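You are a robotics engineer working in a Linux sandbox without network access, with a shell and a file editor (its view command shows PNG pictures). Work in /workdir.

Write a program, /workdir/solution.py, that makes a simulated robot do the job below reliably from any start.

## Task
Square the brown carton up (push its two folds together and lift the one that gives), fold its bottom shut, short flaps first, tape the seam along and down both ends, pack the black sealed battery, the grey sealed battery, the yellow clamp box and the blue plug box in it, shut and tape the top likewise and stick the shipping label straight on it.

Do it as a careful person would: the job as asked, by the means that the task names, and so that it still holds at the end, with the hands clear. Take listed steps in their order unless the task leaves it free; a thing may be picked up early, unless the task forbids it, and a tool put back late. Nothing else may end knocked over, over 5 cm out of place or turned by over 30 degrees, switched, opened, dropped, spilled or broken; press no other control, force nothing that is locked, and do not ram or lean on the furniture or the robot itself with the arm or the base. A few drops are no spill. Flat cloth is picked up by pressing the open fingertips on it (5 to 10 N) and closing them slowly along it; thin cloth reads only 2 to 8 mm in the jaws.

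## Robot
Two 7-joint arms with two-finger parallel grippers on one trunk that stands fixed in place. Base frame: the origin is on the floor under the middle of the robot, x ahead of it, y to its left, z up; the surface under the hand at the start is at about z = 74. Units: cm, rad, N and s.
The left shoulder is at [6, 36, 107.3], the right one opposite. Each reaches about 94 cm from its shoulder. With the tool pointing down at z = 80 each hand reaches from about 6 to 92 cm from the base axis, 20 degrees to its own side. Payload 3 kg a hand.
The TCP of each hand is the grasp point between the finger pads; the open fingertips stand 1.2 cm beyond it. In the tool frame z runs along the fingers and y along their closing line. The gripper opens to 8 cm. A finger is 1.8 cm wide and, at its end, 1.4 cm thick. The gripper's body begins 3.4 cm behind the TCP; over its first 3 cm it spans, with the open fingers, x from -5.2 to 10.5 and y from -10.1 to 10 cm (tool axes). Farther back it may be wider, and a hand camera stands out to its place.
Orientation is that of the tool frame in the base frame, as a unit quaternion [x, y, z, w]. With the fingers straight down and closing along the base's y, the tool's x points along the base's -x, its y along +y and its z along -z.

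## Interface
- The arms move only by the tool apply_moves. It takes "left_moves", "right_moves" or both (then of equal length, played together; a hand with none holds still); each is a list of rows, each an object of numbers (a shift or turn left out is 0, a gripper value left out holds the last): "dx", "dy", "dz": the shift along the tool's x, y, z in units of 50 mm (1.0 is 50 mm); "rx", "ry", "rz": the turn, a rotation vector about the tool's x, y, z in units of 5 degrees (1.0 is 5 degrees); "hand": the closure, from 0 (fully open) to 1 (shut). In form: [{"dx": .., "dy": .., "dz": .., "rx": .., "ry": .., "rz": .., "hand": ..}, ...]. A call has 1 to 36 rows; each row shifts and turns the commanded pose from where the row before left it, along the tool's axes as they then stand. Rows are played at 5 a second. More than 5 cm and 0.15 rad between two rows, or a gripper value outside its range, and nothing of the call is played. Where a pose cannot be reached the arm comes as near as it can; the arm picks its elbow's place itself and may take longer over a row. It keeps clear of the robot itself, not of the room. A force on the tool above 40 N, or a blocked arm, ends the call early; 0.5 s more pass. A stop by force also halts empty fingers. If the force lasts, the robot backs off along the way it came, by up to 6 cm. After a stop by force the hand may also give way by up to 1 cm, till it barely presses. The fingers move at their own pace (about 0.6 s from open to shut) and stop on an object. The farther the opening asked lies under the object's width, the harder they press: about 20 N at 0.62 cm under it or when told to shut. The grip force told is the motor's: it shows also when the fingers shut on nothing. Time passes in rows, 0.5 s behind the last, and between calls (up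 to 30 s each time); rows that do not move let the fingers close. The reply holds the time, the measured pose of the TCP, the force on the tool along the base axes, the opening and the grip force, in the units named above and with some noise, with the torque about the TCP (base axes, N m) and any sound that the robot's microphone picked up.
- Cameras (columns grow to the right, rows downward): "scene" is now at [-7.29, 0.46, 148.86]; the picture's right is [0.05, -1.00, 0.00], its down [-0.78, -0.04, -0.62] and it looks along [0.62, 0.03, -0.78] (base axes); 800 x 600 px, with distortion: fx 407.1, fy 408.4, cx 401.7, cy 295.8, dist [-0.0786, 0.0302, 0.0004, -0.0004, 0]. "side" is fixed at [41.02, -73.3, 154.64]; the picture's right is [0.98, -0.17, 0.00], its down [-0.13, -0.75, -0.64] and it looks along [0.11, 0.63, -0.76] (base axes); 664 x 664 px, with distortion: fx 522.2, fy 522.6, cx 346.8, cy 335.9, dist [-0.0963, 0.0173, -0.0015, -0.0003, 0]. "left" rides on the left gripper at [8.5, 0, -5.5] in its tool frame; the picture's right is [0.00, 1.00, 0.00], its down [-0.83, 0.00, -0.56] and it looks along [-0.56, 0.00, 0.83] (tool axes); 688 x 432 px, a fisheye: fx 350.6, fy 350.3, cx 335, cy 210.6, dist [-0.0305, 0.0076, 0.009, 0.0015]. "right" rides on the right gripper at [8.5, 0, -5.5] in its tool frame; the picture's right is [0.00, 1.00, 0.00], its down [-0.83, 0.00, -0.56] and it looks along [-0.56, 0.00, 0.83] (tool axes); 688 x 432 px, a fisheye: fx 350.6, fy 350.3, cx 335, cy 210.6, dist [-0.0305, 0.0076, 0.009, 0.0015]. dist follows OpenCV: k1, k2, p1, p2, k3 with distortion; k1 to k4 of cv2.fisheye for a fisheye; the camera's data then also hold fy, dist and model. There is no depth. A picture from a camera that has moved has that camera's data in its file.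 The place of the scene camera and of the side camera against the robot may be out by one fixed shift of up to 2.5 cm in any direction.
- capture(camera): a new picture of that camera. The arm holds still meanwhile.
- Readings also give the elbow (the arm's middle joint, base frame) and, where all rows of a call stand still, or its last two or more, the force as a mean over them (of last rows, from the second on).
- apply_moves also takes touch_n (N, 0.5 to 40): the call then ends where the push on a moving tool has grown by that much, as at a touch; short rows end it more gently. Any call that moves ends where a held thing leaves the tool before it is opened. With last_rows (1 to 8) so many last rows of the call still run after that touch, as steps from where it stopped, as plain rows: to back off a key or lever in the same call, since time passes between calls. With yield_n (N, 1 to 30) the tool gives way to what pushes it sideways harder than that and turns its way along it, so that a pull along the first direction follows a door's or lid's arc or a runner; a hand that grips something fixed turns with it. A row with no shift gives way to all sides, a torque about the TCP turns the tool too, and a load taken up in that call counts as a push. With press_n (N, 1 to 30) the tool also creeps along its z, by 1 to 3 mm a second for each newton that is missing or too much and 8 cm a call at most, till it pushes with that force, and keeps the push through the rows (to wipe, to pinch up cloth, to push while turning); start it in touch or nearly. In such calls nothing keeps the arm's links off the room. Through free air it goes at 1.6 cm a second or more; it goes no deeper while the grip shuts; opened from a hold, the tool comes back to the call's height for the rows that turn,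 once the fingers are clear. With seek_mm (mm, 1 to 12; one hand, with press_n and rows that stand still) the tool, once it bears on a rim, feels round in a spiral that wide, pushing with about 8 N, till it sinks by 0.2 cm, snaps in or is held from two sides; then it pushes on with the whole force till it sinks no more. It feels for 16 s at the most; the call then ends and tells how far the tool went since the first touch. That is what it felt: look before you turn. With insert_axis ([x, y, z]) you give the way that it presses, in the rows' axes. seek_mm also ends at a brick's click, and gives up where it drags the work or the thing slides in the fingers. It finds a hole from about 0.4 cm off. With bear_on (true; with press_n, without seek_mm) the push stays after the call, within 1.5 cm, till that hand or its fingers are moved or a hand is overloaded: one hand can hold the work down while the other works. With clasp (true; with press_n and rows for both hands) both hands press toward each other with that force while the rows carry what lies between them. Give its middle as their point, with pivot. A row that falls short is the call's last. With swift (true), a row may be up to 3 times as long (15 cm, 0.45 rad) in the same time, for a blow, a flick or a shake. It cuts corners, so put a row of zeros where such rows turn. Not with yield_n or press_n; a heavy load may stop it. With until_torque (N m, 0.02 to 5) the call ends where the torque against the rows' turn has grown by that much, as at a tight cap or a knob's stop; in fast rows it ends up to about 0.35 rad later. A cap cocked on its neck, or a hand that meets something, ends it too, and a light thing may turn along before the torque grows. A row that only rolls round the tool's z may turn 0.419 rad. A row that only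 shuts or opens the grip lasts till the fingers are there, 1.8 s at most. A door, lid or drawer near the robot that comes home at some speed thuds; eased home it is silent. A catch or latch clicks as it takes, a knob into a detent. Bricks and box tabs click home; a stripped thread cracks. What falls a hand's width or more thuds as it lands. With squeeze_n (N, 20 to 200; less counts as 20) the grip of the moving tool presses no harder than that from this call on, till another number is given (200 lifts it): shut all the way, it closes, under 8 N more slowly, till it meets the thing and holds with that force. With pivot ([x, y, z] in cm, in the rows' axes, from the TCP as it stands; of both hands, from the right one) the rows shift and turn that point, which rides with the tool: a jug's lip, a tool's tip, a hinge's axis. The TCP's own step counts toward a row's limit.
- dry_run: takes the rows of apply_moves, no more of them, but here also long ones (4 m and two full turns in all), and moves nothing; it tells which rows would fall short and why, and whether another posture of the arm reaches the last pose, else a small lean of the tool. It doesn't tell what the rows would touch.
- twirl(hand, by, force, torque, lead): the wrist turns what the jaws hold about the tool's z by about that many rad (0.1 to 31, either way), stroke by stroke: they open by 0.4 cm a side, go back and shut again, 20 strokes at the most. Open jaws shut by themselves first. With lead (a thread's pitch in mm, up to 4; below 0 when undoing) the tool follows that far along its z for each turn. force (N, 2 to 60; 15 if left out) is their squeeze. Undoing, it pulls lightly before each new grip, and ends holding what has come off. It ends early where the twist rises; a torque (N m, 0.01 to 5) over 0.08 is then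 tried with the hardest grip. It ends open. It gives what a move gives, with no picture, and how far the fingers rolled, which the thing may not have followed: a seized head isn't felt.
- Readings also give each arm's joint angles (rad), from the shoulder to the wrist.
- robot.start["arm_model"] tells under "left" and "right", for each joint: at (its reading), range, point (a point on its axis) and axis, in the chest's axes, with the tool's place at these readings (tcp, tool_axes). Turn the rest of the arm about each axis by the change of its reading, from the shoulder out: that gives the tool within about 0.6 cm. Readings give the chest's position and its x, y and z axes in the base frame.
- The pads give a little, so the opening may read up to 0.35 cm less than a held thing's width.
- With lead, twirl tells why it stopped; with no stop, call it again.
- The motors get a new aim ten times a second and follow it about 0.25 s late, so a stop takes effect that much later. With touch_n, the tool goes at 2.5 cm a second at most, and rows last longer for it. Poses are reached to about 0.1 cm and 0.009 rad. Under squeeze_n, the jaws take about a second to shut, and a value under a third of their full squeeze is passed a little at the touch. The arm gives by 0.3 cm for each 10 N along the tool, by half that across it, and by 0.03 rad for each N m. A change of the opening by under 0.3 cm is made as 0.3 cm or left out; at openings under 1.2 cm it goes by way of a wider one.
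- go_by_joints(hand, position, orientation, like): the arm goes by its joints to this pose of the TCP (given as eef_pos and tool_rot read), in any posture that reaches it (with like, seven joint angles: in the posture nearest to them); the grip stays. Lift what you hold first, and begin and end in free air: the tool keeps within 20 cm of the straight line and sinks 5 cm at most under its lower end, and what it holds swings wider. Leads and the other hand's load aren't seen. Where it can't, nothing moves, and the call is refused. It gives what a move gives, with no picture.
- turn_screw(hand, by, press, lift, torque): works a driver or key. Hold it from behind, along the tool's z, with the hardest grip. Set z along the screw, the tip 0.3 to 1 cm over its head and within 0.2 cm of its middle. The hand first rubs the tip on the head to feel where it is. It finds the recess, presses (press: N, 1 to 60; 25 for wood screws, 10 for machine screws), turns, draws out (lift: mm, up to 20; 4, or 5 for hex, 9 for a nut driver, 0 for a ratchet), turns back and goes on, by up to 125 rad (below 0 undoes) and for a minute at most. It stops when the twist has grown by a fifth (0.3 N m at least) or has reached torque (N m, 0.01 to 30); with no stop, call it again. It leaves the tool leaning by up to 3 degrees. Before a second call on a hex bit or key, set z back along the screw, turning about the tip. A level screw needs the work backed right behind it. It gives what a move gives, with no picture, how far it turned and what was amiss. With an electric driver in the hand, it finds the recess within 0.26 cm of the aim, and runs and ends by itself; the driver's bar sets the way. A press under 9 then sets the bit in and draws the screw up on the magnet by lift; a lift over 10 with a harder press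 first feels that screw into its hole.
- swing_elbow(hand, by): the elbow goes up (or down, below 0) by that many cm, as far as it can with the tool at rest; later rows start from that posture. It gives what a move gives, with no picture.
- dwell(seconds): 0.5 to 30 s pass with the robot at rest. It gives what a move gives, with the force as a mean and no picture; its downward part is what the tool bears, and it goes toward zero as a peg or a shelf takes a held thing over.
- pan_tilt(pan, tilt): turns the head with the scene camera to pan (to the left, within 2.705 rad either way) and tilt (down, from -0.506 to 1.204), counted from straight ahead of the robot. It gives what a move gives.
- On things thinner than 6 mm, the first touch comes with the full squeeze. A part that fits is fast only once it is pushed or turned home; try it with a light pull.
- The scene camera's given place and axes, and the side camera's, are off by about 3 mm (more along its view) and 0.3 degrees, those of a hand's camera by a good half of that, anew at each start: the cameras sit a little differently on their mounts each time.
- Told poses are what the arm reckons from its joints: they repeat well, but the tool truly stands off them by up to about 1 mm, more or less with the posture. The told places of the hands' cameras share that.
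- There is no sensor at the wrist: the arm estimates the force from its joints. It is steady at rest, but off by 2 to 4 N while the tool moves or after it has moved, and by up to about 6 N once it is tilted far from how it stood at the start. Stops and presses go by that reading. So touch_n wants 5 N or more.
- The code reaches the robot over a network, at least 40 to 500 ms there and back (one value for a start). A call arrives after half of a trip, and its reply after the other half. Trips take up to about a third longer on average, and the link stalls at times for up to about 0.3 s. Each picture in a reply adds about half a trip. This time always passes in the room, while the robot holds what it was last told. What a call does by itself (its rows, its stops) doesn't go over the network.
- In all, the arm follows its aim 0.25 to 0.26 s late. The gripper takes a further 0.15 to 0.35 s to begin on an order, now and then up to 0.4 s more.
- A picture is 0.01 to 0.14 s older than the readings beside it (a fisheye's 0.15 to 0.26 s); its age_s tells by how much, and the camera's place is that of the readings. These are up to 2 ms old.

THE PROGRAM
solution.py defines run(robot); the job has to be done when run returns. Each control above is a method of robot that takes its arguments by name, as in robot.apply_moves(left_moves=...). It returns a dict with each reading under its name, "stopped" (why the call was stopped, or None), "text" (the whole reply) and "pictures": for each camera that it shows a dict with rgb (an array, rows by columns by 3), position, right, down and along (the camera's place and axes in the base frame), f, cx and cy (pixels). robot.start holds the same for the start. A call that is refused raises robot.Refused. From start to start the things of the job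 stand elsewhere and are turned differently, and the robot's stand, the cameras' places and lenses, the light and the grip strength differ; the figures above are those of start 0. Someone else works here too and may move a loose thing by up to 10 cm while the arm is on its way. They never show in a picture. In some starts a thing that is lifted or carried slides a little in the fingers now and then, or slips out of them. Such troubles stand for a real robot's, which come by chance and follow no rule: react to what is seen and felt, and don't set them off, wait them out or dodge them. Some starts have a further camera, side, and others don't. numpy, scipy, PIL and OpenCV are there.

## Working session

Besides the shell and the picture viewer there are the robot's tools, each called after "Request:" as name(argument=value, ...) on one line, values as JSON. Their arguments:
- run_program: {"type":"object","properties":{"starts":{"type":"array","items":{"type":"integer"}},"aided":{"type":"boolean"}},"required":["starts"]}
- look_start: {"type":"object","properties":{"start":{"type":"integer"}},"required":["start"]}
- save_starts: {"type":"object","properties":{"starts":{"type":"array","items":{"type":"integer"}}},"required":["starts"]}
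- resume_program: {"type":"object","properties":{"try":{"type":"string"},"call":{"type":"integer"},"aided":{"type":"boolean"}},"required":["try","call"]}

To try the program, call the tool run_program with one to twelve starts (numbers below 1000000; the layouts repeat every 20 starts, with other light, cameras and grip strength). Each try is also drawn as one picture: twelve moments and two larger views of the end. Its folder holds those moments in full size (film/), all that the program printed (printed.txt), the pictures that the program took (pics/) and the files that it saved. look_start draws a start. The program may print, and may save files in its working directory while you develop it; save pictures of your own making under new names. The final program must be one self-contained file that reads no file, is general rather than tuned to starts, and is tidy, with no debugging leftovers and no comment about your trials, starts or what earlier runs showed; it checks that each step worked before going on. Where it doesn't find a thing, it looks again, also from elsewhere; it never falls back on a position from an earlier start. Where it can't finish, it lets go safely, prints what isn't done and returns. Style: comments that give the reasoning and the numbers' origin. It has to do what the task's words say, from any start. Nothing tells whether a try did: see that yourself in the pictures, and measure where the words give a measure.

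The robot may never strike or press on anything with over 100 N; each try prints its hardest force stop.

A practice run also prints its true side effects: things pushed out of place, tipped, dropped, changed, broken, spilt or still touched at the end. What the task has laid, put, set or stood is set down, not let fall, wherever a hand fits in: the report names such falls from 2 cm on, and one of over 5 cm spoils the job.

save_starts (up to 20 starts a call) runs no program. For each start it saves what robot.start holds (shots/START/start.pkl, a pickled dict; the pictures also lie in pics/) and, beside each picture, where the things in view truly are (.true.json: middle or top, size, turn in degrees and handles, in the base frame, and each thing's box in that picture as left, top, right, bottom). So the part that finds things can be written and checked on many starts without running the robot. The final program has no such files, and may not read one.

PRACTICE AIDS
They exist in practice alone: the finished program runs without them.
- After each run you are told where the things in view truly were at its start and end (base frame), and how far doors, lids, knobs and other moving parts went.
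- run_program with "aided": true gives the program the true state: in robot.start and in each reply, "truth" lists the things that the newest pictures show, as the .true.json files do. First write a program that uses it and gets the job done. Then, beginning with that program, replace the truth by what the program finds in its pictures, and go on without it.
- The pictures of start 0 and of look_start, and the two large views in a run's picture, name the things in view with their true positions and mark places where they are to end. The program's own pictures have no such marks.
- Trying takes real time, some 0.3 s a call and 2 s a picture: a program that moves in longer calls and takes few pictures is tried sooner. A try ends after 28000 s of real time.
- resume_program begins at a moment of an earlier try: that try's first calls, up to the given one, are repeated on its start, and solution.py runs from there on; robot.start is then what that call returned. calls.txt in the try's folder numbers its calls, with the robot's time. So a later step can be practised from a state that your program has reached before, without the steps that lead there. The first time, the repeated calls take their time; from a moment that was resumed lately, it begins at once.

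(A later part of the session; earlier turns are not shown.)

View /workdir/v/a.png

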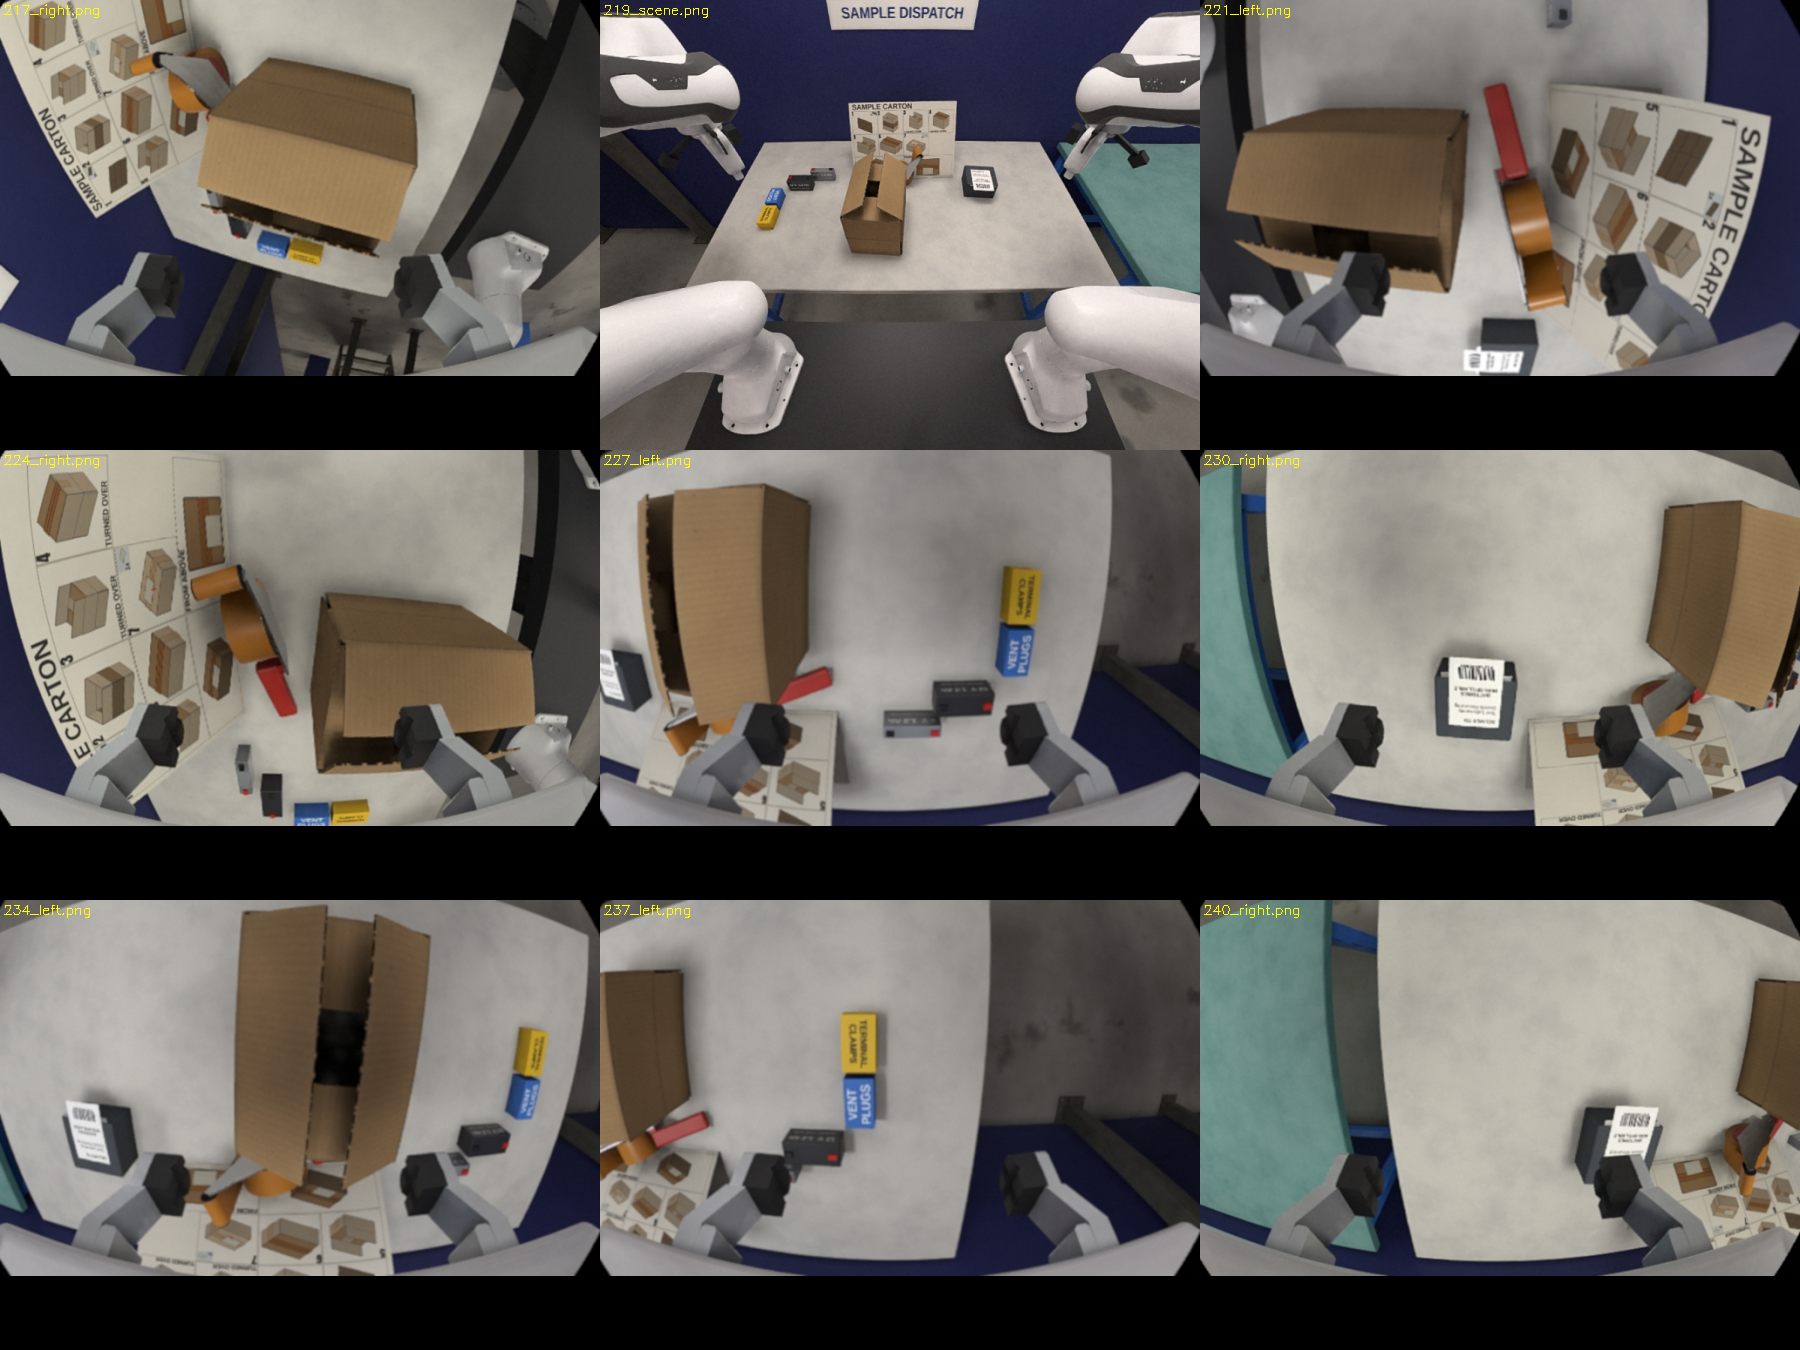

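```bash
cd /workdir && ./mk
```

```text
(no output)
```

Request:
run_program(starts=[36,39,4,9,10], aided=true)

```text
start 36: the program ran to its end; ended at 764 s after 372 calls; force stops 0; side effects: none; picture: runs/095_start36/film.png
truly, at the start (base frame, cm): brown carton middle [51.6, 8.9, 74.2], turned -57.0 degrees; black sealed battery middle [45.4, 43.0, 76.9], turned -89.0 degrees; brown carton inside top [47.8, 6.5, 82.8], turned -57.0 degrees; grey sealed battery middle [73.4, 20.7, 76.9], turned 62.0 degrees; yellow clamp box middle [75.2, 6.4, 76.0], turned -44.0 degrees; blue plug box middle [69.4, 36.3, 76.2], turned -73.0 degrees; shipping label middle [71.3, -21.8, 81.5], turned -90.0 degrees; brown carton back bottom flap middle [52.9, -10.5, 75.2], turned to 0.0 degrees (shut 90.0, open 0.0); brown carton back wall middle [60.8, -5.4, 75.2], turned to 178.0 degrees (shut 90.0, open 0.0); label feeder middle [73.9, -21.8, 77.7], turned -90.0 degrees; brown carton back top flap middle [68.7, -0.3, 75.2], turned to 0.0 degrees (shut 90.0, open 0.0); red tape gun middle [49.5, -35.6, 76.9], turned 35.0 degrees; brown carton left top flap middle [57.2, 16.7, 74.9], turned to 0.0 degrees (shut 90.0, open 0.0); brown carton left wall middle [49.7, 11.9, 74.9], turned to 2.0 degrees (shut 90.0, open 0.0); brown carton front top flap middle [59.5, 14.0, 74.2], turned to 0.0 degrees (shut 90.0, open 0.0); brown carton front bottom flap middle [43.7, 3.8, 74.2], turned to 0.0 degrees (shut 90.0, open 0.0)
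truly, at the end (base frame, cm): brown carton middle [51.6, 15.6, 79.4], turned 0.0 degrees; black sealed battery middle [46.5, 4.0, 77.7], turned -89.0 degrees; brown carton inside top [51.5, 6.9, 74.9], turned 0.0 degrees; grey sealed battery middle [74.0, 30.6, 75.2], turned 142.0 degrees; yellow clamp box middle [61.0, 3.3, 76.8], turned -93.0 degrees; blue plug box middle [42.0, 3.9, 77.0], turned -89.0 degrees; shipping label middle [71.3, -21.8, 81.5], turned -90.0 degrees; brown carton front top flap middle [51.6, 15.5, 88.8], turned to -0.6 degrees (shut 90.0, open 0.0); red tape gun middle [49.8, -35.7, 76.9], turned 35.0 degrees; brown carton left top flap middle [39.6, 6.8, 88.3], turned to 0.8 degrees (shut 90.0, open 0.0); brown carton back top flap middle [51.9, -4.4, 87.8], turned to -35.8 degrees (shut 90.0, open 0.0)
truly, parts that move: brown carton back bottom flap turns from 90 (shut) to 0 (open) degrees: 0 at the start, -63.5 to 90.3 on the way, 89.4 at the end; brown carton back wall turns from 90 (shut) to 0 (open) degrees: 178 at the start, 45 to 178 on the way, 91.3 at the end; brown carton back top flap turns from 90 (shut) to 0 (open) degrees: 0 at the start, -63.6 to 3.3 on the way, -35.8 at the end; brown carton left top flap turns from 90 (shut) to 0 (open) degrees: 0 at the start, 0 to 1.8 on the way, 0.8 at the end; brown carton left wall turns from 90 (shut) to 0 (open) degrees: 2 at the start, 2 to 135 on the way, 88.7 at the end; brown carton front top flap turns from 90 (shut) to 0 (open) degrees: 0 at the start, -2.3 to 3 on the way, -0.6 at the end; brown carton front bottom flap turns from 90 (shut) to 0 (open) degrees: 0 at the start, -0.5 to 90.3 on the way, 89.4 at the end; brown carton left bottom flap turns from 90 (shut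) to 0 (open) degrees: 0 at the start, 0 to 115.3 on the way, 89.7 at the end
Stopped: the grey sealed battery cannot be reached. Not done: packing it, folding the top, taping the top, sticking the label on.

start 39: the program ran to its end; ended at 1121 s after 476 calls; force stops 0; side effects: none; picture: runs/095_start39/film.png
truly, at the start (base frame, cm): brown carton middle [38.3, 12.3, 74.2], turned -77.0 degrees; black sealed battery middle [52.1, 34.6, 76.9], turned 65.0 degrees; brown carton inside top [33.9, 11.2, 82.8], turned -77.0 degrees; grey sealed battery middle [34.8, 32.5, 76.9], turned 175.0 degrees; yellow clamp box middle [68.0, 11.7, 76.0], turned -94.0 degrees; blue plug box middle [67.2, 30.7, 76.2], turned 131.0 degrees; shipping label middle [67.2, -30.6, 81.5], turned -94.0 degrees; brown carton back top flap middle [51.4, -2.1, 75.2], turned to 0.0 degrees (shut 90.0, open 0.0); brown carton right top flap middle [51.8, -5.6, 74.5], turned to -0.0 degrees (shut 90.0, open 0.0); brown carton back wall middle [42.2, -4.3, 75.2], turned to 178.0 degrees (shut 90.0, open 0.0); brown carton right wall middle [43.0, -7.7, 74.5], turned to 2.0 degrees (shut 90.0, open 0.0); brown carton front top flap middle [47.4, 14.4, 74.2], turned to 0.0 degrees (shut 90.0, open 0.0); brown carton back bottom flap middle [33.1, -6.4, 75.2], turned to 0.0 degrees (shut 90.0, open 0.0); brown carton left top flap middle [46.2, 17.8, 74.9], turned to 0.0 degrees (shut 90.0, open 0.0); brown carton right bottom flap middle [34.3, -9.8, 74.5], turned to -0.0 degrees (shut 90.0, open 0.0); brown carton left wall middle [37.5, 15.7, 74.9], turned to 2.0 degrees (shut 90.0, open 0.0)
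truly, at the end (base frame, cm): brown carton middle [51.5, 15.9, 79.2], turned -2.0 degrees; black sealed battery middle [46.0, 4.7, 77.6], turned 88.0 degrees; brown carton inside top [51.1, 7.2, 74.8], turned -2.0 degrees; grey sealed battery middle [52.6, 4.4, 77.2], turned 87.0 degrees; yellow clamp box middle [60.3, 7.6, 76.7], turned -90.0 degrees; blue plug box middle [41.6, 4.7, 77.0], turned 88.0 degrees; shipping label middle [51.7, 3.5, 84.5], turned -94.0 degrees; red tape gun middle [45.3, -34.6, 76.9], turned 29.0 degrees; brown carton front top flap middle [51.3, 11.6, 84.3], turned to 90.2 degrees (shut 90.0, open 0.0); brown carton left top flap middle [43.4, 7.6, 83.9], turned to 89.9 degrees (shut 90.0, open 0.0); label feeder middle [69.7, -30.7, 77.7], turned -94.0 degrees
truly, parts that move: brown carton back top flap turns from 90 (shut) to 0 (open) degrees: 0 at the start, -63.3 to 90.3 on the way, 90.1 at the end; brown carton right top flap turns from 90 (shut) to 0 (open) degrees: -0 at the start, -0.2 to 114.1 on the way, 89.9 at the end; brown carton back wall turns from 90 (shut) to 0 (open) degrees: 178 at the start, 45 to 178 on the way, 91 at the end; brown carton right wall turns from 90 (shut) to 0 (open) degrees: 2 at the start, 2 to 135 on the way, 89 at the end; brown carton front top flap turns from 90 (shut) to 0 (open) degrees: 0 at the start, -10.5 to 90.3 on the way, 90.2 at the end; brown carton back bottom flap turns from 90 (shut) to 0 (open) degrees: 0 at the start, -63.5 to 90.3 on the way, 90 at the end; brown carton left top flap turns from 90 (shut) to 0 (open) degrees: 0 at the start, 0 to 111.7 on the way, 89.9 at the end; brown carton right bottom flap turns from 90 (shut) to 0 (open) degrees: -0 at the start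, -0 to 114.5 on the way, 89.7 at the end

start 4: the program ran to its end; ended at 1114 s after 440 calls; force stops 0; side effects: none; picture: runs/095_start4/film.png
truly, at the start (base frame, cm): brown carton middle [53.6, 3.1, 74.2], turned -123.0 degrees; black sealed battery middle [34.7, 24.1, 76.9], turned 66.0 degrees; brown carton inside top [49.9, 5.5, 82.8], turned -123.0 degrees; grey sealed battery middle [55.6, 27.8, 76.9], turned 121.0 degrees; yellow clamp box middle [40.6, 38.6, 76.0], turned 85.0 degrees; blue plug box middle [68.1, 30.8, 76.2], turned 101.0 degrees; shipping label middle [65.6, -29.2, 81.5], turned -90.0 degrees; brown carton back wall middle [44.5, -11.2, 75.2], turned to 178.0 degrees (shut 90.0, open 0.0); brown carton back top flap middle [52.4, -16.3, 75.2], turned to 0.0 degrees (shut 90.0, open 0.0); brown carton back bottom flap middle [36.6, -6.2, 75.2], turned to 0.0 degrees (shut 90.0, open 0.0); brown carton left wall middle [55.5, 6.0, 74.9], turned to 2.0 degrees (shut 90.0, open 0.0); brown carton right bottom flap middle [35.0, -9.3, 74.5], turned to -0.0 degrees (shut 90.0, open 0.0); brown carton front top flap middle [61.5, -2.0, 74.2], turned to 0.0 degrees (shut 90.0, open 0.0); brown carton front bottom flap middle [45.7, 8.1, 74.2], turned to 0.0 degrees (shut 90.0, open 0.0); brown carton left top flap middle [63.1, 1.2, 74.9], turned to 0.0 degrees (shut 90.0, open 0.0); brown carton left bottom flap middle [48.0, 10.9, 74.9], turned to 0.0 degrees (shut 90.0, open 0.0)
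truly, at the end (base frame, cm): brown carton middle [52.3, 15.3, 79.2], turned 0.0 degrees; black sealed battery middle [47.1, 3.8, 77.6], turned 91.0 degrees; brown carton inside top [52.2, 6.6, 74.8], turned 0.0 degrees; grey sealed battery middle [53.5, 3.7, 77.2], turned 89.0 degrees; yellow clamp box middle [61.2, 3.6, 76.7], turned 89.0 degrees; blue plug box middle [42.7, 3.9, 77.0], turned 91.0 degrees; shipping label middle [52.9, 2.6, 84.5], turned -90.0 degrees; red tape gun middle [44.2, -41.7, 76.9], turned 33.0 degrees; brown carton front top flap middle [52.2, 11.0, 84.3], turned to 90.2 degrees (shut 90.0, open 0.0); label feeder middle [68.2, -29.2, 77.7], turned -90.0 degrees; brown carton left top flap middle [44.5, 6.7, 83.9], turned to 89.9 degrees (shut 90.0, open 0.0)
truly, parts that move: brown carton back wall turns from 90 (shut) to 0 (open) degrees: 178 at the start, 45.5 to 178 on the way, 91.1 at the end; brown carton back top flap turns from 90 (shut) to 0 (open) degrees: 0 at the start, -63.9 to 90.3 on the way, 90.1 at the end; brown carton back bottom flap turns from 90 (shut) to 0 (open) degrees: 0 at the start, -63.6 to 90.3 on the way, 90 at the end; brown carton left wall turns from 90 (shut) to 0 (open) degrees: 2 at the start, 2 to 134.5 on the way, 88.9 at the end; brown carton right bottom flap turns from 90 (shut) to 0 (open) degrees: -0 at the start, -0 to 116.4 on the way, 89.7 at the end; brown carton front top flap turns from 90 (shut) to 0 (open) degrees: 0 at the start, -1.8 to 90.3 on the way, 90.2 at the end; brown carton front bottom flap turns from 90 (shut) to 0 (open) degrees: 0 at the start, -0.3 to 90.3 on the way, 90 at the end; brown carton left top flap turns from 90 (shut) to 0 (open) degrees: 0 at the start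, 0 to 113.7 on the way, 89.9 at the end

start 9: the program ran to its end; ended at 1102 s after 515 calls; force stops 0; side effects: none; picture: runs/095_start9/film.png
truly, at the start (base frame, cm): brown carton middle [44.5, 19.1, 74.2], turned -46.0 degrees; black sealed battery middle [51.8, 37.5, 76.9], turned 144.0 degrees; brown carton inside top [41.3, 16.0, 82.8], turned -46.0 degrees; grey sealed battery middle [60.7, 40.3, 76.9], turned -100.0 degrees; yellow clamp box middle [55.1, 53.7, 76.0], turned 160.0 degrees; blue plug box middle [36.1, 44.1, 76.2], turned -127.0 degrees; shipping label middle [62.4, -23.1, 81.5], turned -90.0 degrees; brown carton back bottom flap middle [49.6, 0.3, 75.2], turned to 0.0 degrees (shut 90.0, open 0.0); brown carton back wall middle [56.3, 6.8, 75.2], turned to 178.0 degrees (shut 90.0, open 0.0); brown carton front bottom flap middle [37.8, 12.6, 74.2], turned to 0.0 degrees (shut 90.0, open 0.0); brown carton back top flap middle [63.1, 13.3, 75.2], turned to 0.0 degrees (shut 90.0, open 0.0); brown carton left bottom flap middle [35.6, 15.4, 74.9], turned to 0.0 degrees (shut 90.0, open 0.0); brown carton left wall middle [42.1, 21.6, 74.9], turned to 2.0 degrees (shut 90.0, open 0.0); brown carton front top flap middle [51.3, 25.6, 74.2], turned to 0.0 degrees (shut 90.0, open 0.0); brown carton left top flap middle [48.6, 27.8, 74.9], turned to 0.0 degrees (shut 90.0, open 0.0); label feeder middle [64.9, -23.1, 77.7], turned -90.0 degrees
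truly, at the end (base frame, cm): brown carton middle [51.2, 16.6, 79.2], turned 1.0 degrees; black sealed battery middle [47.0, 4.8, 77.6], turned 91.0 degrees; brown carton inside top [51.3, 7.9, 74.8], turned 1.0 degrees; grey sealed battery middle [53.4, 5.0, 77.2], turned -90.0 degrees; yellow clamp box middle [60.9, 3.8, 76.7], turned 89.0 degrees; blue plug box middle [42.6, 4.6, 77.0], turned -90.0 degrees; shipping label middle [52.0, 3.6, 84.5], turned -89.0 degrees; red tape gun middle [40.1, -33.3, 76.9], turned 32.0 degrees; brown carton front top flap middle [51.2, 12.2, 84.3], turned to 90.2 degrees (shut 90.0, open 0.0); brown carton left top flap middle [43.6, 7.9, 83.9], turned to 89.9 degrees (shut 90.0, open 0.0); label feeder middle [64.9, -23.1, 77.7], turned -90.0 degrees
truly, parts that move: brown carton back bottom flap turns from 90 (shut) to 0 (open) degrees: 0 at the start, -63.2 to 90.3 on the way, 90 at the end; brown carton back wall turns from 90 (shut) to 0 (open) degrees: 178 at the start, 45 to 178 on the way, 91.5 at the end; brown carton front bottom flap turns from 90 (shut) to 0 (open) degrees: 0 at the start, -0.3 to 90.3 on the way, 90 at the end; brown carton back top flap turns from 90 (shut) to 0 (open) degrees: 0 at the start, -63.3 to 90.3 on the way, 90 at the end; brown carton left bottom flap turns from 90 (shut) to 0 (open) degrees: 0 at the start, 0 to 114.6 on the way, 89.7 at the end; brown carton left wall turns from 90 (shut) to 0 (open) degrees: 2 at the start, 2 to 135 on the way, 88.5 at the end; brown carton front top flap turns from 90 (shut) to 0 (open) degrees: 0 at the start, -2 to 90.3 on the way, 90.2 at the end; brown carton left top flap turns from 90 (shut) to 0 (open) degrees: 0 at the start, 0 to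 112.4 on the way, 89.9 at the end

start 10: the program ran to its end; ended at 157 s after 86 calls; force stops 1, the hardest at 40 N; side effects: none; picture: runs/095_start10/film.png
truly, at the start (base frame, cm): brown carton middle [54.7, -9.1, 74.2], turned -102.0 degrees; black sealed battery middle [80.1, -1.5, 76.9], turned -48.0 degrees; brown carton inside top [50.3, -8.2, 82.8], turned -102.0 degrees; grey sealed battery middle [52.9, 14.6, 76.9], turned 143.0 degrees; yellow clamp box middle [45.4, 30.9, 76.0], turned 62.0 degrees; blue plug box middle [58.5, 35.5, 76.2], turned 30.0 degrees; shipping label middle [77.0, -44.8, 81.5], turned -89.0 degrees; brown carton back top flap middle [60.4, -27.7, 75.2], turned to 0.0 degrees (shut 90.0, open 0.0); brown carton back wall middle [51.3, -25.8, 75.2], turned to 178.0 degrees (shut 90.0, open 0.0); brown carton right top flap middle [59.4, -31.0, 74.5], turned to -0.0 degrees (shut 90.0, open 0.0); brown carton front top flap middle [63.9, -11.0, 74.2], turned to 0.0 degrees (shut 90.0, open 0.0); brown carton right wall middle [50.5, -29.2, 74.5], turned to 2.0 degrees (shut 90.0, open 0.0); brown carton left top flap middle [64.2, -7.5, 74.9], turned to 0.0 degrees (shut 90.0, open 0.0); brown carton left wall middle [55.4, -5.7, 74.9], turned to 2.0 degrees (shut 90.0, open 0.0); brown carton back bottom flap middle [42.1, -23.9, 75.2], turned to 0.0 degrees (shut 90.0, open 0.0); brown carton right bottom flap middle [41.7, -27.4, 74.5], turned to -0.0 degrees (shut 90.0, open 0.0)
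truly, at the end (base frame, cm): brown carton middle [52.1, 9.0, 74.2], turned -91.0 degrees; black sealed battery middle [72.0, 43.1, 76.9], turned 0.0 degrees; brown carton inside top [47.7, 9.1, 82.8], turned -91.0 degrees; grey sealed battery middle [52.0, 41.0, 76.9], turned -180.0 degrees; yellow clamp box middle [62.3, 42.2, 76.0], turned -180.0 degrees; blue plug box middle [70.6, 32.2, 76.2], turned -90.0 degrees; shipping label middle [77.0, -44.8, 81.5], turned -89.0 degrees; red tape gun middle [54.9, -52.7, 76.9], turned 32.0 degrees; brown carton left bottom flap middle [43.2, 13.2, 77.4], turned to 0.3 degrees (shut 90.0, open 0.0); brown carton left wall middle [52.2, 13.1, 77.4], turned to 19.9 degrees (shut 90.0, open 0.0)
truly, parts that move: brown carton back top flap turns from 90 (shut) to 0 (open) degrees: 0 at the start, 0 to 0.4 on the way, 0.4 at the end; brown carton back wall turns from 90 (shut) to 0 (open) degrees: 178 at the start, 99.9 to 178 on the way, 160.1 at the end; brown carton right top flap turns from 90 (shut) to 0 (open) degrees: -0 at the start, -0 to -0 on the way, -0 at the end; brown carton front top flap turns from 90 (shut) to 0 (open) degrees: 0 at the start, 0 to 0.1 on the way, 0.1 at the end; brown carton right wall turns from 90 (shut) to 0 (open) degrees: 2 at the start, 2 to 80.2 on the way, 19.9 at the end; brown carton left top flap turns from 90 (shut) to 0 (open) degrees: 0 at the start, 0 to 0 on the way, -0 at the end; brown carton left wall turns from 90 (shut) to 0 (open) degrees: 2 at the start, 2 to 80.2 on the way, 19.9 at the end; brown carton back bottom flap turns from 90 (shut) to 0 (open) degrees: 0 at the start, 0 to 0 on the way, 0 at the end
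Stopped: the opened carton was not seen clearly. Not done: squaring the carton up, standing it up, folding the bottom, taping the bottom, turning the carton over, packing it, folding the top, taping the top, sticking the label on.
```

```bash
cd /workdir; ./ls_ 095 150; ./lq 095_start10 150 | tail -22
```

```text
## 095_start10 1
 25.1 carry:321 L[71.1,32.0,84.6] F[3,1,3] g3.4 thud !! row 18 (left hand): the held thing left the tool
 > find_item ('blue plug box', (70.6, 32.5, 90.8 deg), (8.0, 4.5, 4.5), '[70.6, 32.2, 76.2] -90.0 t0')
 128.3 push_folds:509 L[52.3,19.7,75.6] F[4,1,1] g6.4 R[51.8,-9.7,92.5] F[0,-2,0] g6.4 !! row 13 (left hand): the force on the tool passed its limit a
TROUBLE Trouble('stopped in row 13 (left hand): the force on the tool passed its limit at 40 N 
FAILED Trouble('the opened carton was not seen clearly') ['go:2112', '<lambda>:1984', 'attempt:913', 'see_table:1054', 'see_lying:1343', 'g:2077', 'se
TROUBLE Trouble('the opened carton was not seen clearly') ['see_table:248', 'see_lying:537', 'g:1271', 'see_tube:207']
## 095_start36 1
 648.5 carry:321 L[64.9,17.6,101.0] F[-1,-1,1] g0.0 thud, thud !! row 11 (left hand): the held thing left the tool
 > find_item ('grey sealed battery', (102.8, -39.0, 116.4 deg), (9.7, 2.5, 5.2), '[74.0, 30.6, 75.2] 142.0 t90')
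TROUBLE Trouble('the grey sealed battery cannot be reached') ['pack:1100', 'pack_item:1080', 'pick:296', 'choose_grip:271']
TROUBLE Trouble('the grey sealed battery cannot be reached') ['pack:1100', 'pack_item:1080', 'pick:296', 'choose_grip:271']
FAILED Trouble('the grey sealed battery cannot be reached') ['go:2112', '<lambda>:1984', 'attempt:914', 'pack:1906', 'pack_item:1886', 'pick:1102', 'c
TROUBLE Trouble('the grey sealed battery cannot be reached') ['pack:1100', 'pack_item:1080', 'pick:296', 'choose_grip:271']
## 095_start39 0
TROUBLE Trouble('a pose is out of reach') ['clear_way:439', 'pick:304', 'go:1232', 'go:-563']
 > find_item ('yellow clamp box', (68.7, 11.7, 85.9 deg), (8.5, 5.0, 4.0), '[68.0, 11.7, 76.0] -94.0 t0')
 > find_item ('blue plug box', (67.9, 30.8, -48.9 deg), (8.0, 4.5, 4.5), '[67.2, 30.7, 76.2] 131.0 t0')
 > find_item ('black sealed battery', (71.7, 42.0, -92.3 deg), (9.7, 4.3, 5.2), '[71.0, 41.8, 76.9] 90.0 t0')
 > find_item ('grey sealed battery', (35.1, 32.4, -3.9 deg), (9.7, 2.5, 5.2), '[34.8, 32.5, 76.9] 175.0 t0')
 605.9 put_in:1049 L[54.1,4.1,79.0] F[1,-0,-0] g5.0/20N C[51.4,15.7,80.1]/0/t93 !! row 13 (left hand): the arm was blocked
 629.8 put_in:1069 L[51.6,4.1,101.0] F[1,0,0] g4.0 C[48.9,17.4,80.9]/7/t96 thud 
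TROUBLE Trouble('the blue plug box does not go into the carton') ['pack:1100', 'pack_item:1084', 'g:1271', 'put_in:1051']
 > still_there (False, 'blue plug box', (66.4, 50.1, 0.3 deg), (8.0, 4.5, 4.5), '[66.7, 50.1, 76.2] -180.0 t0')
# label -0.574361844065518 0.6792452830188679
## 095_start4 0
 > find_item ('blue plug box', (66.4, 27.9, 91.1 deg), (8.0, 4.5, 4.5), '[66.7, 27.8, 76.2] 91.0 t0')
 > still_there (False, 'blue plug box', (66.4, 27.9, 91.1 deg), (8.0, 4.5, 4.5), '[66.7, 27.8, 76.2] 91.0 t0')
 725.4 carry:321 L[51.5,23.6,100.9] F[-0,-1,2] g3.3 thud !! row 13 (left hand): the held thing left the tool
 > find_item ('black sealed battery', (51.9, 27.9, -43.2 deg), (9.7, 4.3, 5.2), '[51.9, 27.7, 76.9] 137.0 t0')
# label -0.3029931614637499 0.8365384615384616
## 095_start9 0
 556.2 put_in:1049 L[54.3,4.8,79.0] F[0,2,-1] g5.0/21N C[51.5,16.9,80.7]/0/t95 !! row 13 (left hand): the arm was blocked
 > find_item ('blue plug box', (65.4, 39.0, 91.9 deg), (8.0, 4.5, 4.5), '[65.2, 38.9, 76.2] -88.0 t0')
 > still_there (False, 'blue plug box', (65.4, 39.0, 91.9 deg), (8.0, 4.5, 4.5), '[65.2, 38.9, 76.2] -88.0 t0')
 827.7 run_tape:927 R[38.2,-36.4,85.9] F[-0,1,-1] g0.0 Gh[1.1,-2.8,9.0]/70/t1 !! row 11 (right hand): the held thing left the tool
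TROUBLE Trouble('stopped in row 11 (right hand): the held thing left the tool; the commanded pose is now the measured one') ['once:1016', 'run_tape:92
TROUBLE Trouble('a pose is out of reach') ['g:1271', 'take_gun:829', 'go:1232', 'go:-563']
TROUBLE Trouble('a pose is out of reach') ['g:1271', 'take_gun:829', 'go:1232', 'go:-563']
# label -0.3625637225037968 0.8476190476190476
 124.8 push_folds:501 R[51.8,-21.0,85.3] F[0,-5,1] g6.4 w=32
 128.3 push_folds:509 L[52.3,19.7,75.6] F[4,1,1] g6.4 R[51.8,-9.7,92.5] F[0,-2,0] g6.4 w=80  !! row 13 (left hand): the force on the tool passed its l
TROUBLE Trouble('stopped in row 13 (left hand): the force on the tool passed its limit at 40 N (the readings are from after the  ['square:531', 'push_
 129.5 let_go:96 L[52.4,19.7,75.6] F[4,0,1] g8.0 R[51.8,-9.7,92.5] F[0,-2,0] g6.4 w=79
 130.7 let_go:97 L[52.3,22.5,80.9] F[3,1,-2] g8.0 w=19
 134.5 park:121
 137.1 park:123 R[51.8,-9.7,92.5] F[-0,-1,1] g6.4
 138.5 let_go:96 R[51.8,-9.7,92.5] F[-0,-1,1] g8.0
 139.9 let_go:97 R[51.8,-10.2,98.4] F[0,-1,1] g8.0
 144.9 park:121 R[41.9,-42.1,109.7] F[0,-1,1] g8.0
 147.7 watch:131 L[45.2,24.1,112.8] F[3,0,1] g8.0 R[45.3,-12.6,112.8] F[0,1,1] g8.0
 147.7 watch:133 PIC ['left']
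 147.7 watch:133 PIC ['right']
       > refine [ 51.   -6.4 -90.7 227.5] fit 0.34
FAILED Trouble('the opened carton was not seen clearly') ['go:2112', '<lambda>:1984', 'attempt:913', 'see_table:1054', 'see_lying:1343', 'g:2077', 'se
TROUBLE Trouble('the opened carton was not seen clearly') ['see_table:248', 'see_lying:537', 'g:1271', 'see_tube:207']
 148.9 let_go:96 L[45.2,24.2,112.8] F[3,0,2] g8.0 R[45.3,-12.7,112.8] F[0,1,1] g8.0
 150.3 let_go:97 L[44.0,24.2,118.6] F[0,1,2] g8.0
 152.5 park:121
 153.3 let_go:96 R[45.3,-12.7,112.8] F[0,0,1] g8.0
 154.7 let_go:97 R[44.0,-12.7,118.8] F[1,1,-0] g8.0
 157.3 park:121 R[42.0,-42.1,109.9] F[-1,-1,1] g8.0
```

```bash
cd /workdir && sed -n 478,690p p3_job.py
```

```text
    def push_folds(self, angle):
        """The left fingers stop the lower fold, the right ones push the upper one and lift it.

        Folded card springs back by about 42 degrees if it has been held a while, and by far more
        if not, so the walls are held at 135 degrees before they are let go at 90.
        """
        flat, arms = self.flat, self.arms

        def stop(lean, u=-12.5, high=0.12):
            return flat(V(u, 0, high + 1.8 * sin(lean)), frame(slant(X, lean), -X), TIP_AFT)

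        def pusher(u, high, lean=12):
            return flat(V(u, 0, high), frame(slant(-X, lean), -X), TIP_FORE)

        def on_fold(deg, rise, squeeze):
            """Where the upper fold lies at that angle (the walls are 24 and 17 long between their creases)."""
            reach = V(24 + 17 * cos(deg), 0, 17 * sin(deg))
            u, _, high = rot(Y, -rise) @ (reach - squeeze * unit(reach))
            return pusher(u - 12.6, high + 0.48, 12 - 0.17 * max(0, deg - 40))

        if angle < 15:
            arms.travel(16, 6.4, left=stop(5, -13.4, 1.2), right=pusher(30.6, 2))
            arms.go(left=[stop(5, -13.4), stop(5, -12.3)], right=[pusher(30.4, 1.1), pusher(29.6, 1.1)], step=1)
            arms.go(right=[on_fold(*point) for point in ((2, 0, 0), (2, 0, 0.4), (4, 0.5, 0.7), (8, 1, 0.7), (14, 2, 0.6),
                                                         (22, 2, 0.4), (30, 2, 0.3))], step=0.5)
        else:
            arms.travel(26, 6.4, left=stop(28, -15, 1.2), right=on_fold(angle - 5, 0, -3))
            arms.go(left=stop(28), right=on_fold(angle - 5, 0, -1), step=1)
        # The left hand leans away as its wall comes up.
        rest = [point for point in ((40, 1, 12), (50, 1, 20), (60, 1, 26), (70, 0.7, 28), (76, 0.4, 28), (81, 0, 28))
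                if point[0] > angle]
        arms.go(left=[stop(lean if angle < 15 else 28) for _, _, lean in rest],
                right=[on_fold(deg, rise, 0) for deg, rise, _ in rest], step=1.5, turn=5)
        expected = arms.aim['right'][0][2]
        arms.bear('right', 10, rows=4)
        held = arms.aim['right']
        arms.go(left=[stop(28, -14, 1), stop(20, -30, 22)], step=3, turn=7)
        if held[0][2] < expected - 1.2:                     # the fingers found no carton under them
            return

        def arc(deg, lift):
            return shifted(held, flat.axes @ V(17 * (cos(deg) - cos(81)), 0, 17 * (sin(deg) - sin(81)) + lift))

        arms.go(right=[arc(deg, 0.15 * (deg > 100)) for deg in (*range(85, 131, 5), 132)], step=1.5)
        arms.wait(12)
        arms.go(right=[arc(deg, 0.25) for deg in range(130, 89, -5)] + [arc(90, 0.6), arc(90, 1.2), arc(90, 3)], step=1.5)

    def square(self):
        for _ in range(4):
            if self.opened < 15:
                self.lay_out_flat()
            elif 80 < self.opened < 105:
                return
            self.push_folds(self.opened)
            self.see_lying()
        if not 80 < self.opened < 105:
            raise Trouble('the carton does not stay square')

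    def see_lying(self):
        self.see_tube()
        if self.opened < 15:
            self.see_flat()

    def turn_over(self, place, look_again, half, wide, below, above, rolls, slopes):
        """Clasps the carton between the open fingertips and turns it about the y of `place()`.

        The walls are `half` from the middle; the carton reaches `wide` ahead and behind, and
        `below` and `above` the hands. The hands roll and slope from the first number to the second.
        """
        arms, whole = self.arms, rolls[1] - rolls[0]

        def hands(deg, off, lift):
            slope = slopes[0] + (slopes[1] - slopes[0]) * deg / whole
            high = wide * sin(deg) + max(below * cos(deg), -above * cos(deg)) + lift
            return {hand: place()(V(0, side * (half + off + 0.9 * abs(sin(slope))), high),
                                  rot(Y, rolls[0] + deg) @ frame(-side * Y, Z) @ rot(Y, -slope), TIP)
                    for hand, side in SIDE.items()}

        def squeeze():
            return (arms.force('left') - arms.force('right')) @ place().axes[:, 1] / 2

        def clasp():
            self.park()
            arms.travel(32, 7.2, **hands(0, 5.5, 5))
            arms.go(**hands(0, 1.0, 0), step=2)
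            free = squeeze()
            for off in (-0.4, -0.6, -0.8, -1.0):            # each arm gives 0.4 cm to 13 N
                arms.go(**hands(0, off, 0), step=0.4)
                if squeeze() - free > 8:
                    return off
            raise Trouble('the hands did not get hold of the carton')

        off = self.attempt(clasp, look_again)
        poses = [hands(deg, off, 1.3) for deg in range(0, whole + 1, 15)]
        arms.go(**{hand: [pose[hand] for pose in poses] for hand in HANDS}, step=2, turn=5)
        poses = [hands(whole, off, 0.1), hands(whole, 0.8, 0.1)]
        arms.go(**{hand: [pose[hand] for pose in poses] for hand in HANDS}, step=0.4)
        arms.go(**hands(whole, 5.5, 5), step=2)
        self.park()

    def stand_up(self):
        """A quarter turn brings the bottom's flaps, which point at the robot, to the top."""
        def look_again():
            self.see_lying()
            self.square()

        self.turn_over(lambda: Place(self.flat.x, self.flat.y, self.flat.yaw + 90), look_again,
                       12.35, 13.6, 8.85, 8.85, (-20, 70), (15, 15))
        self.box, self.crease = Place(self.flat.x, self.flat.y, self.flat.yaw + 180), ON_FLAPS
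        self.see_box(UPRIGHT)

    def turn_upright(self):
        self.turn_over(lambda: self.box, self.see_box, 8.85, 12.35, 11.2, 7.6, (-180, 0), (-30, 22))
        self.crease = ON_BOTTOM
        self.see_box(UPRIGHT)

    # -------------------------------------------------------------------------- folding

    def on_long_flap(self, hand, out=0, radius=6.9, box=None):
        """The pose that pinches that hand's long flap, which leans out by that angle.

        The hands take opposite ends, their cameras turned away from each other.
        """
        side = SIDE[hand]
        turn = rot(X, -side * out)
        return (box or self.box)(V(6 if side > 0 else -8, side * SHORT, self.crease + BOARD) + radius * turn @ Z,
                                 turn @ frame(-Z, side * X))

    def spread_flap(self, hold):
        """Carries the carton onto the station by both long flaps, which keeps it square. The right
        hand then bends its flap outward, so that it stays out of the way, and holds it at `hold`."""
        arms, box, station = self.arms, self.box, self.station
        outs = {'left': 0, 'right': -self.flaps[1] if self.flaps[1] < -15 else 0}
        arms.travel(self.crease + 14, 4.5, **{hand: self.on_long_flap(hand, outs[hand], 12) for hand in HANDS})
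        arms.go(**{hand: self.on_long_flap(hand, outs[hand]) for hand in HANDS}, step=1.5)
        arms.jaws(0, *HANDS, squeeze_n=60)
        if not all(0.1 < arms.gap(hand) < 0.8 for hand in HANDS):
            raise Trouble('the fingers missed a flap')
        turn = wrap(station.yaw - box.yaw)
        route = [Place(*(box.origin * (1 - t) + station.origin * t)[:2], box.yaw + turn * t) for t in np.linspace(0, 1, 7)]
        arms.go(**{hand: [shifted(self.on_long_flap(hand, outs[hand], box=place), 0.6 * Z) for place in route]
                   + [self.on_long_flap(hand, outs[hand], box=station)] for hand in HANDS}, step=2, turn=5)
        self.box, self.flaps = station, SPREAD
        arms.go(right=[self.on_long_flap('right', out) for out in (16, 32, 48, 64) if out > outs['right']], step=1, turn=4)
        arms.wait(6)
        arms.go(right=[self.on_long_flap('right', out) for out in ((64 + hold) / 2, hold)], step=1, turn=4)
        self.free = ('left',)
        arms.jaws(3.2, 'left')
        arms.go(left=self.on_long_flap('left', 0, 14))

    def release_flap(self, hold):
        self.arms.go(right=[self.on_long_flap('right', out) for out in ((hold + 34) / 2, 34)], step=1, turn=4)
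        self.arms.jaws(3.2, 'right')
        self.arms.go(right=self.on_long_flap('right', 34, 14))
        self.free = HANDS

    def fold(self):
        """Folds the short flaps in and the long ones over them.

        The carton is light, so a flap is led by a fingertip on its edge: that push goes down into
        the table, where one against its face would tip the carton. Each is held a moment to set.
        """
        self.see_box(SPREAD)
        arms, box, short, long = self.arms, self.box, self.crease, self.crease + BOARD

        def short_edge(end, deg, radius=FLAP, dz=0):
            return box(V(end * (LONG - radius * sin(deg)), 0, short + radius * cos(deg) + dz), frame(slant(Y, 20), Y), TIP_AFT)

        def on_both_short(high, y=-2.8):
            return box(V(0, y, short + high), frame(slant(Y, 25), Y), TIP_AFT)

        def left_edge(deg, radius=FLAP, dz=-0.3):
            return box(V(-9.5, SHORT - radius * sin(deg), long + radius * cos(deg) + dz),
                       frame(slant(heading(-35), 20), -heading(-35)), TIP_FORE)

        def on_left_flap(high, y):
            return box(V(-2, y, long + BOARD / 2 + high), frame(slant(-Y, 30), Y), TIP_FORE)

        def behind_right_flap(deg, radius):
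            return box(V(4, radius * sin(deg) - SHORT - BOARD / 2 * cos(deg), long + radius * cos(deg) + BOARD / 2 * sin(deg)),
                       frame(slant(Y, 50), Y), TIP_FORE if deg < 40 else TIP_AFT)

        arms.travel(short + 16, 0, left=box(V(-4, 24, short + 18), rolled('left', 45)), right=short_edge(1, 0, 12))
        for end in (1, -1):
            arms.go(right=[short_edge(end, 0, 12), short_edge(end, 0, 9.3)], step=3)
            arms.go(right=[short_edge(end, deg, dz=-0.3) for deg in (0, 5, 10, 20, 30, 45, 60, 75, 90, 100, 108)], step=0.8)
            arms.wait(3)
            arms.go(right=[short_edge(end, *point) for point in ((90,), (70,), (50, 10), (30, 13))], step=1.5)
        # The open fingers hold both short flaps down until the left long one has come over them.
        arms.go(right=[on_both_short(12), on_both_short(5)], gap=OPEN, step=3)
        arms.go(right=on_both_short(-0.2), step=1)
        arms.go(left=[left_edge(0, 13), left_edge(0, 9.5)], step=3)
        arms.go(left=[left_edge(deg) for deg in (0, 5, 10, 20, 30, 44)], step=0.8)
        out = min(-50, self.flaps[1] - 16)
        arms.go(right=[on_both_short(6, -4.8), on_both_short(14, -10.8), behind_right_flap(out, 14)], step=4)
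        arms.jaws(2.4, 'right')
        arms.go(left=[left_edge(deg) for deg in (52, 60, 70, 80)] + [left_edge(89, 8.4, 0.1)],
                right=[behind_right_flap(out, radius) for radius in (14, 14, 14, 10, 7.2)], step=0.8)
        arms.wait(4)
        # The left hand moves onto its flap's face and presses the carton down while the last flap is pushed over.
        arms.go(left=[left_edge(70, FLAP, 0.2), left_edge(50, 9, 0.3), left_edge(40, 13), on_left_flap(11, 6),
                      on_left_flap(6, 3.5)], step=3)
        arms.go(left=[on_left_flap(3, 3.5), on_left_flap(0.2, 3)], step=0.8)
        arms.bear('left', 16)
        arms.go(right=[behind_right_flap(deg, 6.8 if deg < 50 else 6) for deg in (-35, -15, 0, 15, 30, 45, 60, 75, 88)], step=1)
        arms.wait(6)
        arms.settle('left')
        arms.go(left=[on_left_flap(*point) for point in ((1, 3), (3, 3.5), (6, 5), (9, 7), (12, 9))],
                right=[behind_right_flap(*point) for point in ((70, 6), (52, 6), (30, 7), (10, 10), (0, 16))], step=2)
        self.see_box((50, 50, 89, 89))
        if min(self.flaps[:2]) < 35:
            raise Trouble('the long flaps do not stay folded')
```

```bash
cd /workdir && ./lq 095_start10 170 | tail -32 | head -12; grep -n "128\.\|124\." runs/095_start10/calls.txt | head; ./lq 095_start36 150 | grep -A12 "648.5"; ls runs/095_start36/pics | grep png | tail -22 | tr '\n' ' '
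```

```text
 103.0 drag:457 R[53.0,-24.0,76.6] F[1,-0,1] g8.0   !! row 4 (right hand): TOUCH
 106.2 drag:459 L[50.8,14.8,76.1] F[5,-2,7] g8.0 R[53.3,-9.1,76.6] F[-2,-5,11] g8.0 C[52.2,5.6,74.2]/-91/t0 w=2
 107.2 drag:460 L[50.7,14.9,78.8] F[3,1,2] g8.0 R[53.1,-9.0,79.2] F[-1,-0,0] g8.0 C[52.1,5.6,74.2]/-91/t0 w=2
 110.2 watch:131 L[45.0,16.0,112.3] F[2,1,2] g8.0 R[44.9,-21.4,112.2] F[0,-0,1] g8.0
 110.2 watch:133 PIC ['left']
 110.2 watch:133 PIC ['right']
       > see_flat ((52.2, 5.8, -90.9 deg), None)
       > choose_station ((52.0, 7.0, 0.0 deg), (52.0, 6.0, -90.0 deg))
 117.8 push_folds:499 L[52.5,20.2,76.4] F[1,-0,2] g6.4 R[51.9,-26.0,76.9] F[-1,-1,2] g6.4 w=2
 119.2 push_folds:500 L[52.3,19.1,75.5] F[2,1,2] g6.4 R[51.7,-25.0,76.1] F[0,-1,0] g6.4
 124.8 push_folds:501 R[51.8,-21.0,85.3] F[0,-5,1] g6.4 w=32
 128.3 push_folds:509 L[52.3,19.7,75.6] F[4,1,1] g6.4 R[51.8,-9.7,92.5] F[0,-2,0] g6.4 w=80  !! row 13 (left hand): the force on the tool passed its limit at 40 N (the re
69:69 124.8 s apply_moves
70:70 128.3 s apply_moves
 648.5 carry:321 L[64.9,17.6,101.0] F[-1,-1,1] g0.0  thud, thud !! row 11 (left hand): the held thing left the tool
 650.1 still_hold:289 L[64.9,17.6,101.0] F[-1,-1,0] g0.0 R[44.0,-7.2,88.7] F[2,2,-1] g0.3
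       > put_in ('grey sealed battery', '[74.0, 30.6, 75.2] 142.0 t90')
 653.4 covered:1073 L[51.8,8.0,101.0] F[-1,-0,1] g8.0
 653.4 covered:1075 PIC ['left']
       > covered 130
 656.8 park:121
 656.8 look_aroun:138 PIC ['scene']
       > find_item ('grey sealed battery', (102.8, -39.0, 116.4 deg), (9.7, 2.5, 5.2), '[74.0, 30.6, 75.2] 142.0 t90')
       > reaches (False, array([103., -39.,  79.]), array([ 0.,  0., -1.]))
       > reaches (False, array([103., -39.,  79.]), array([ 0.1, -0.2, -1. ]))
       > reaches (False, array([103., -39.,  79.]), array([-0.1,  0.2, -1. ]))
       > reaches (False, array([103., -39.,  79.]), array([ 0.2,  0.1, -1. ]))
262_left.png 263_scene.png 265_left.png 268_left.png 286_left.png 290_left.png 308_left.png 311_left.png 327_left.png 330_left.png 339_left.png 341_scene.png 357_left.png 358_right.png 370_left.png 371_scene.png 373_left.png 389_left.png 390_right.png 402_left.png 403_scene.png 405_left.png 
```

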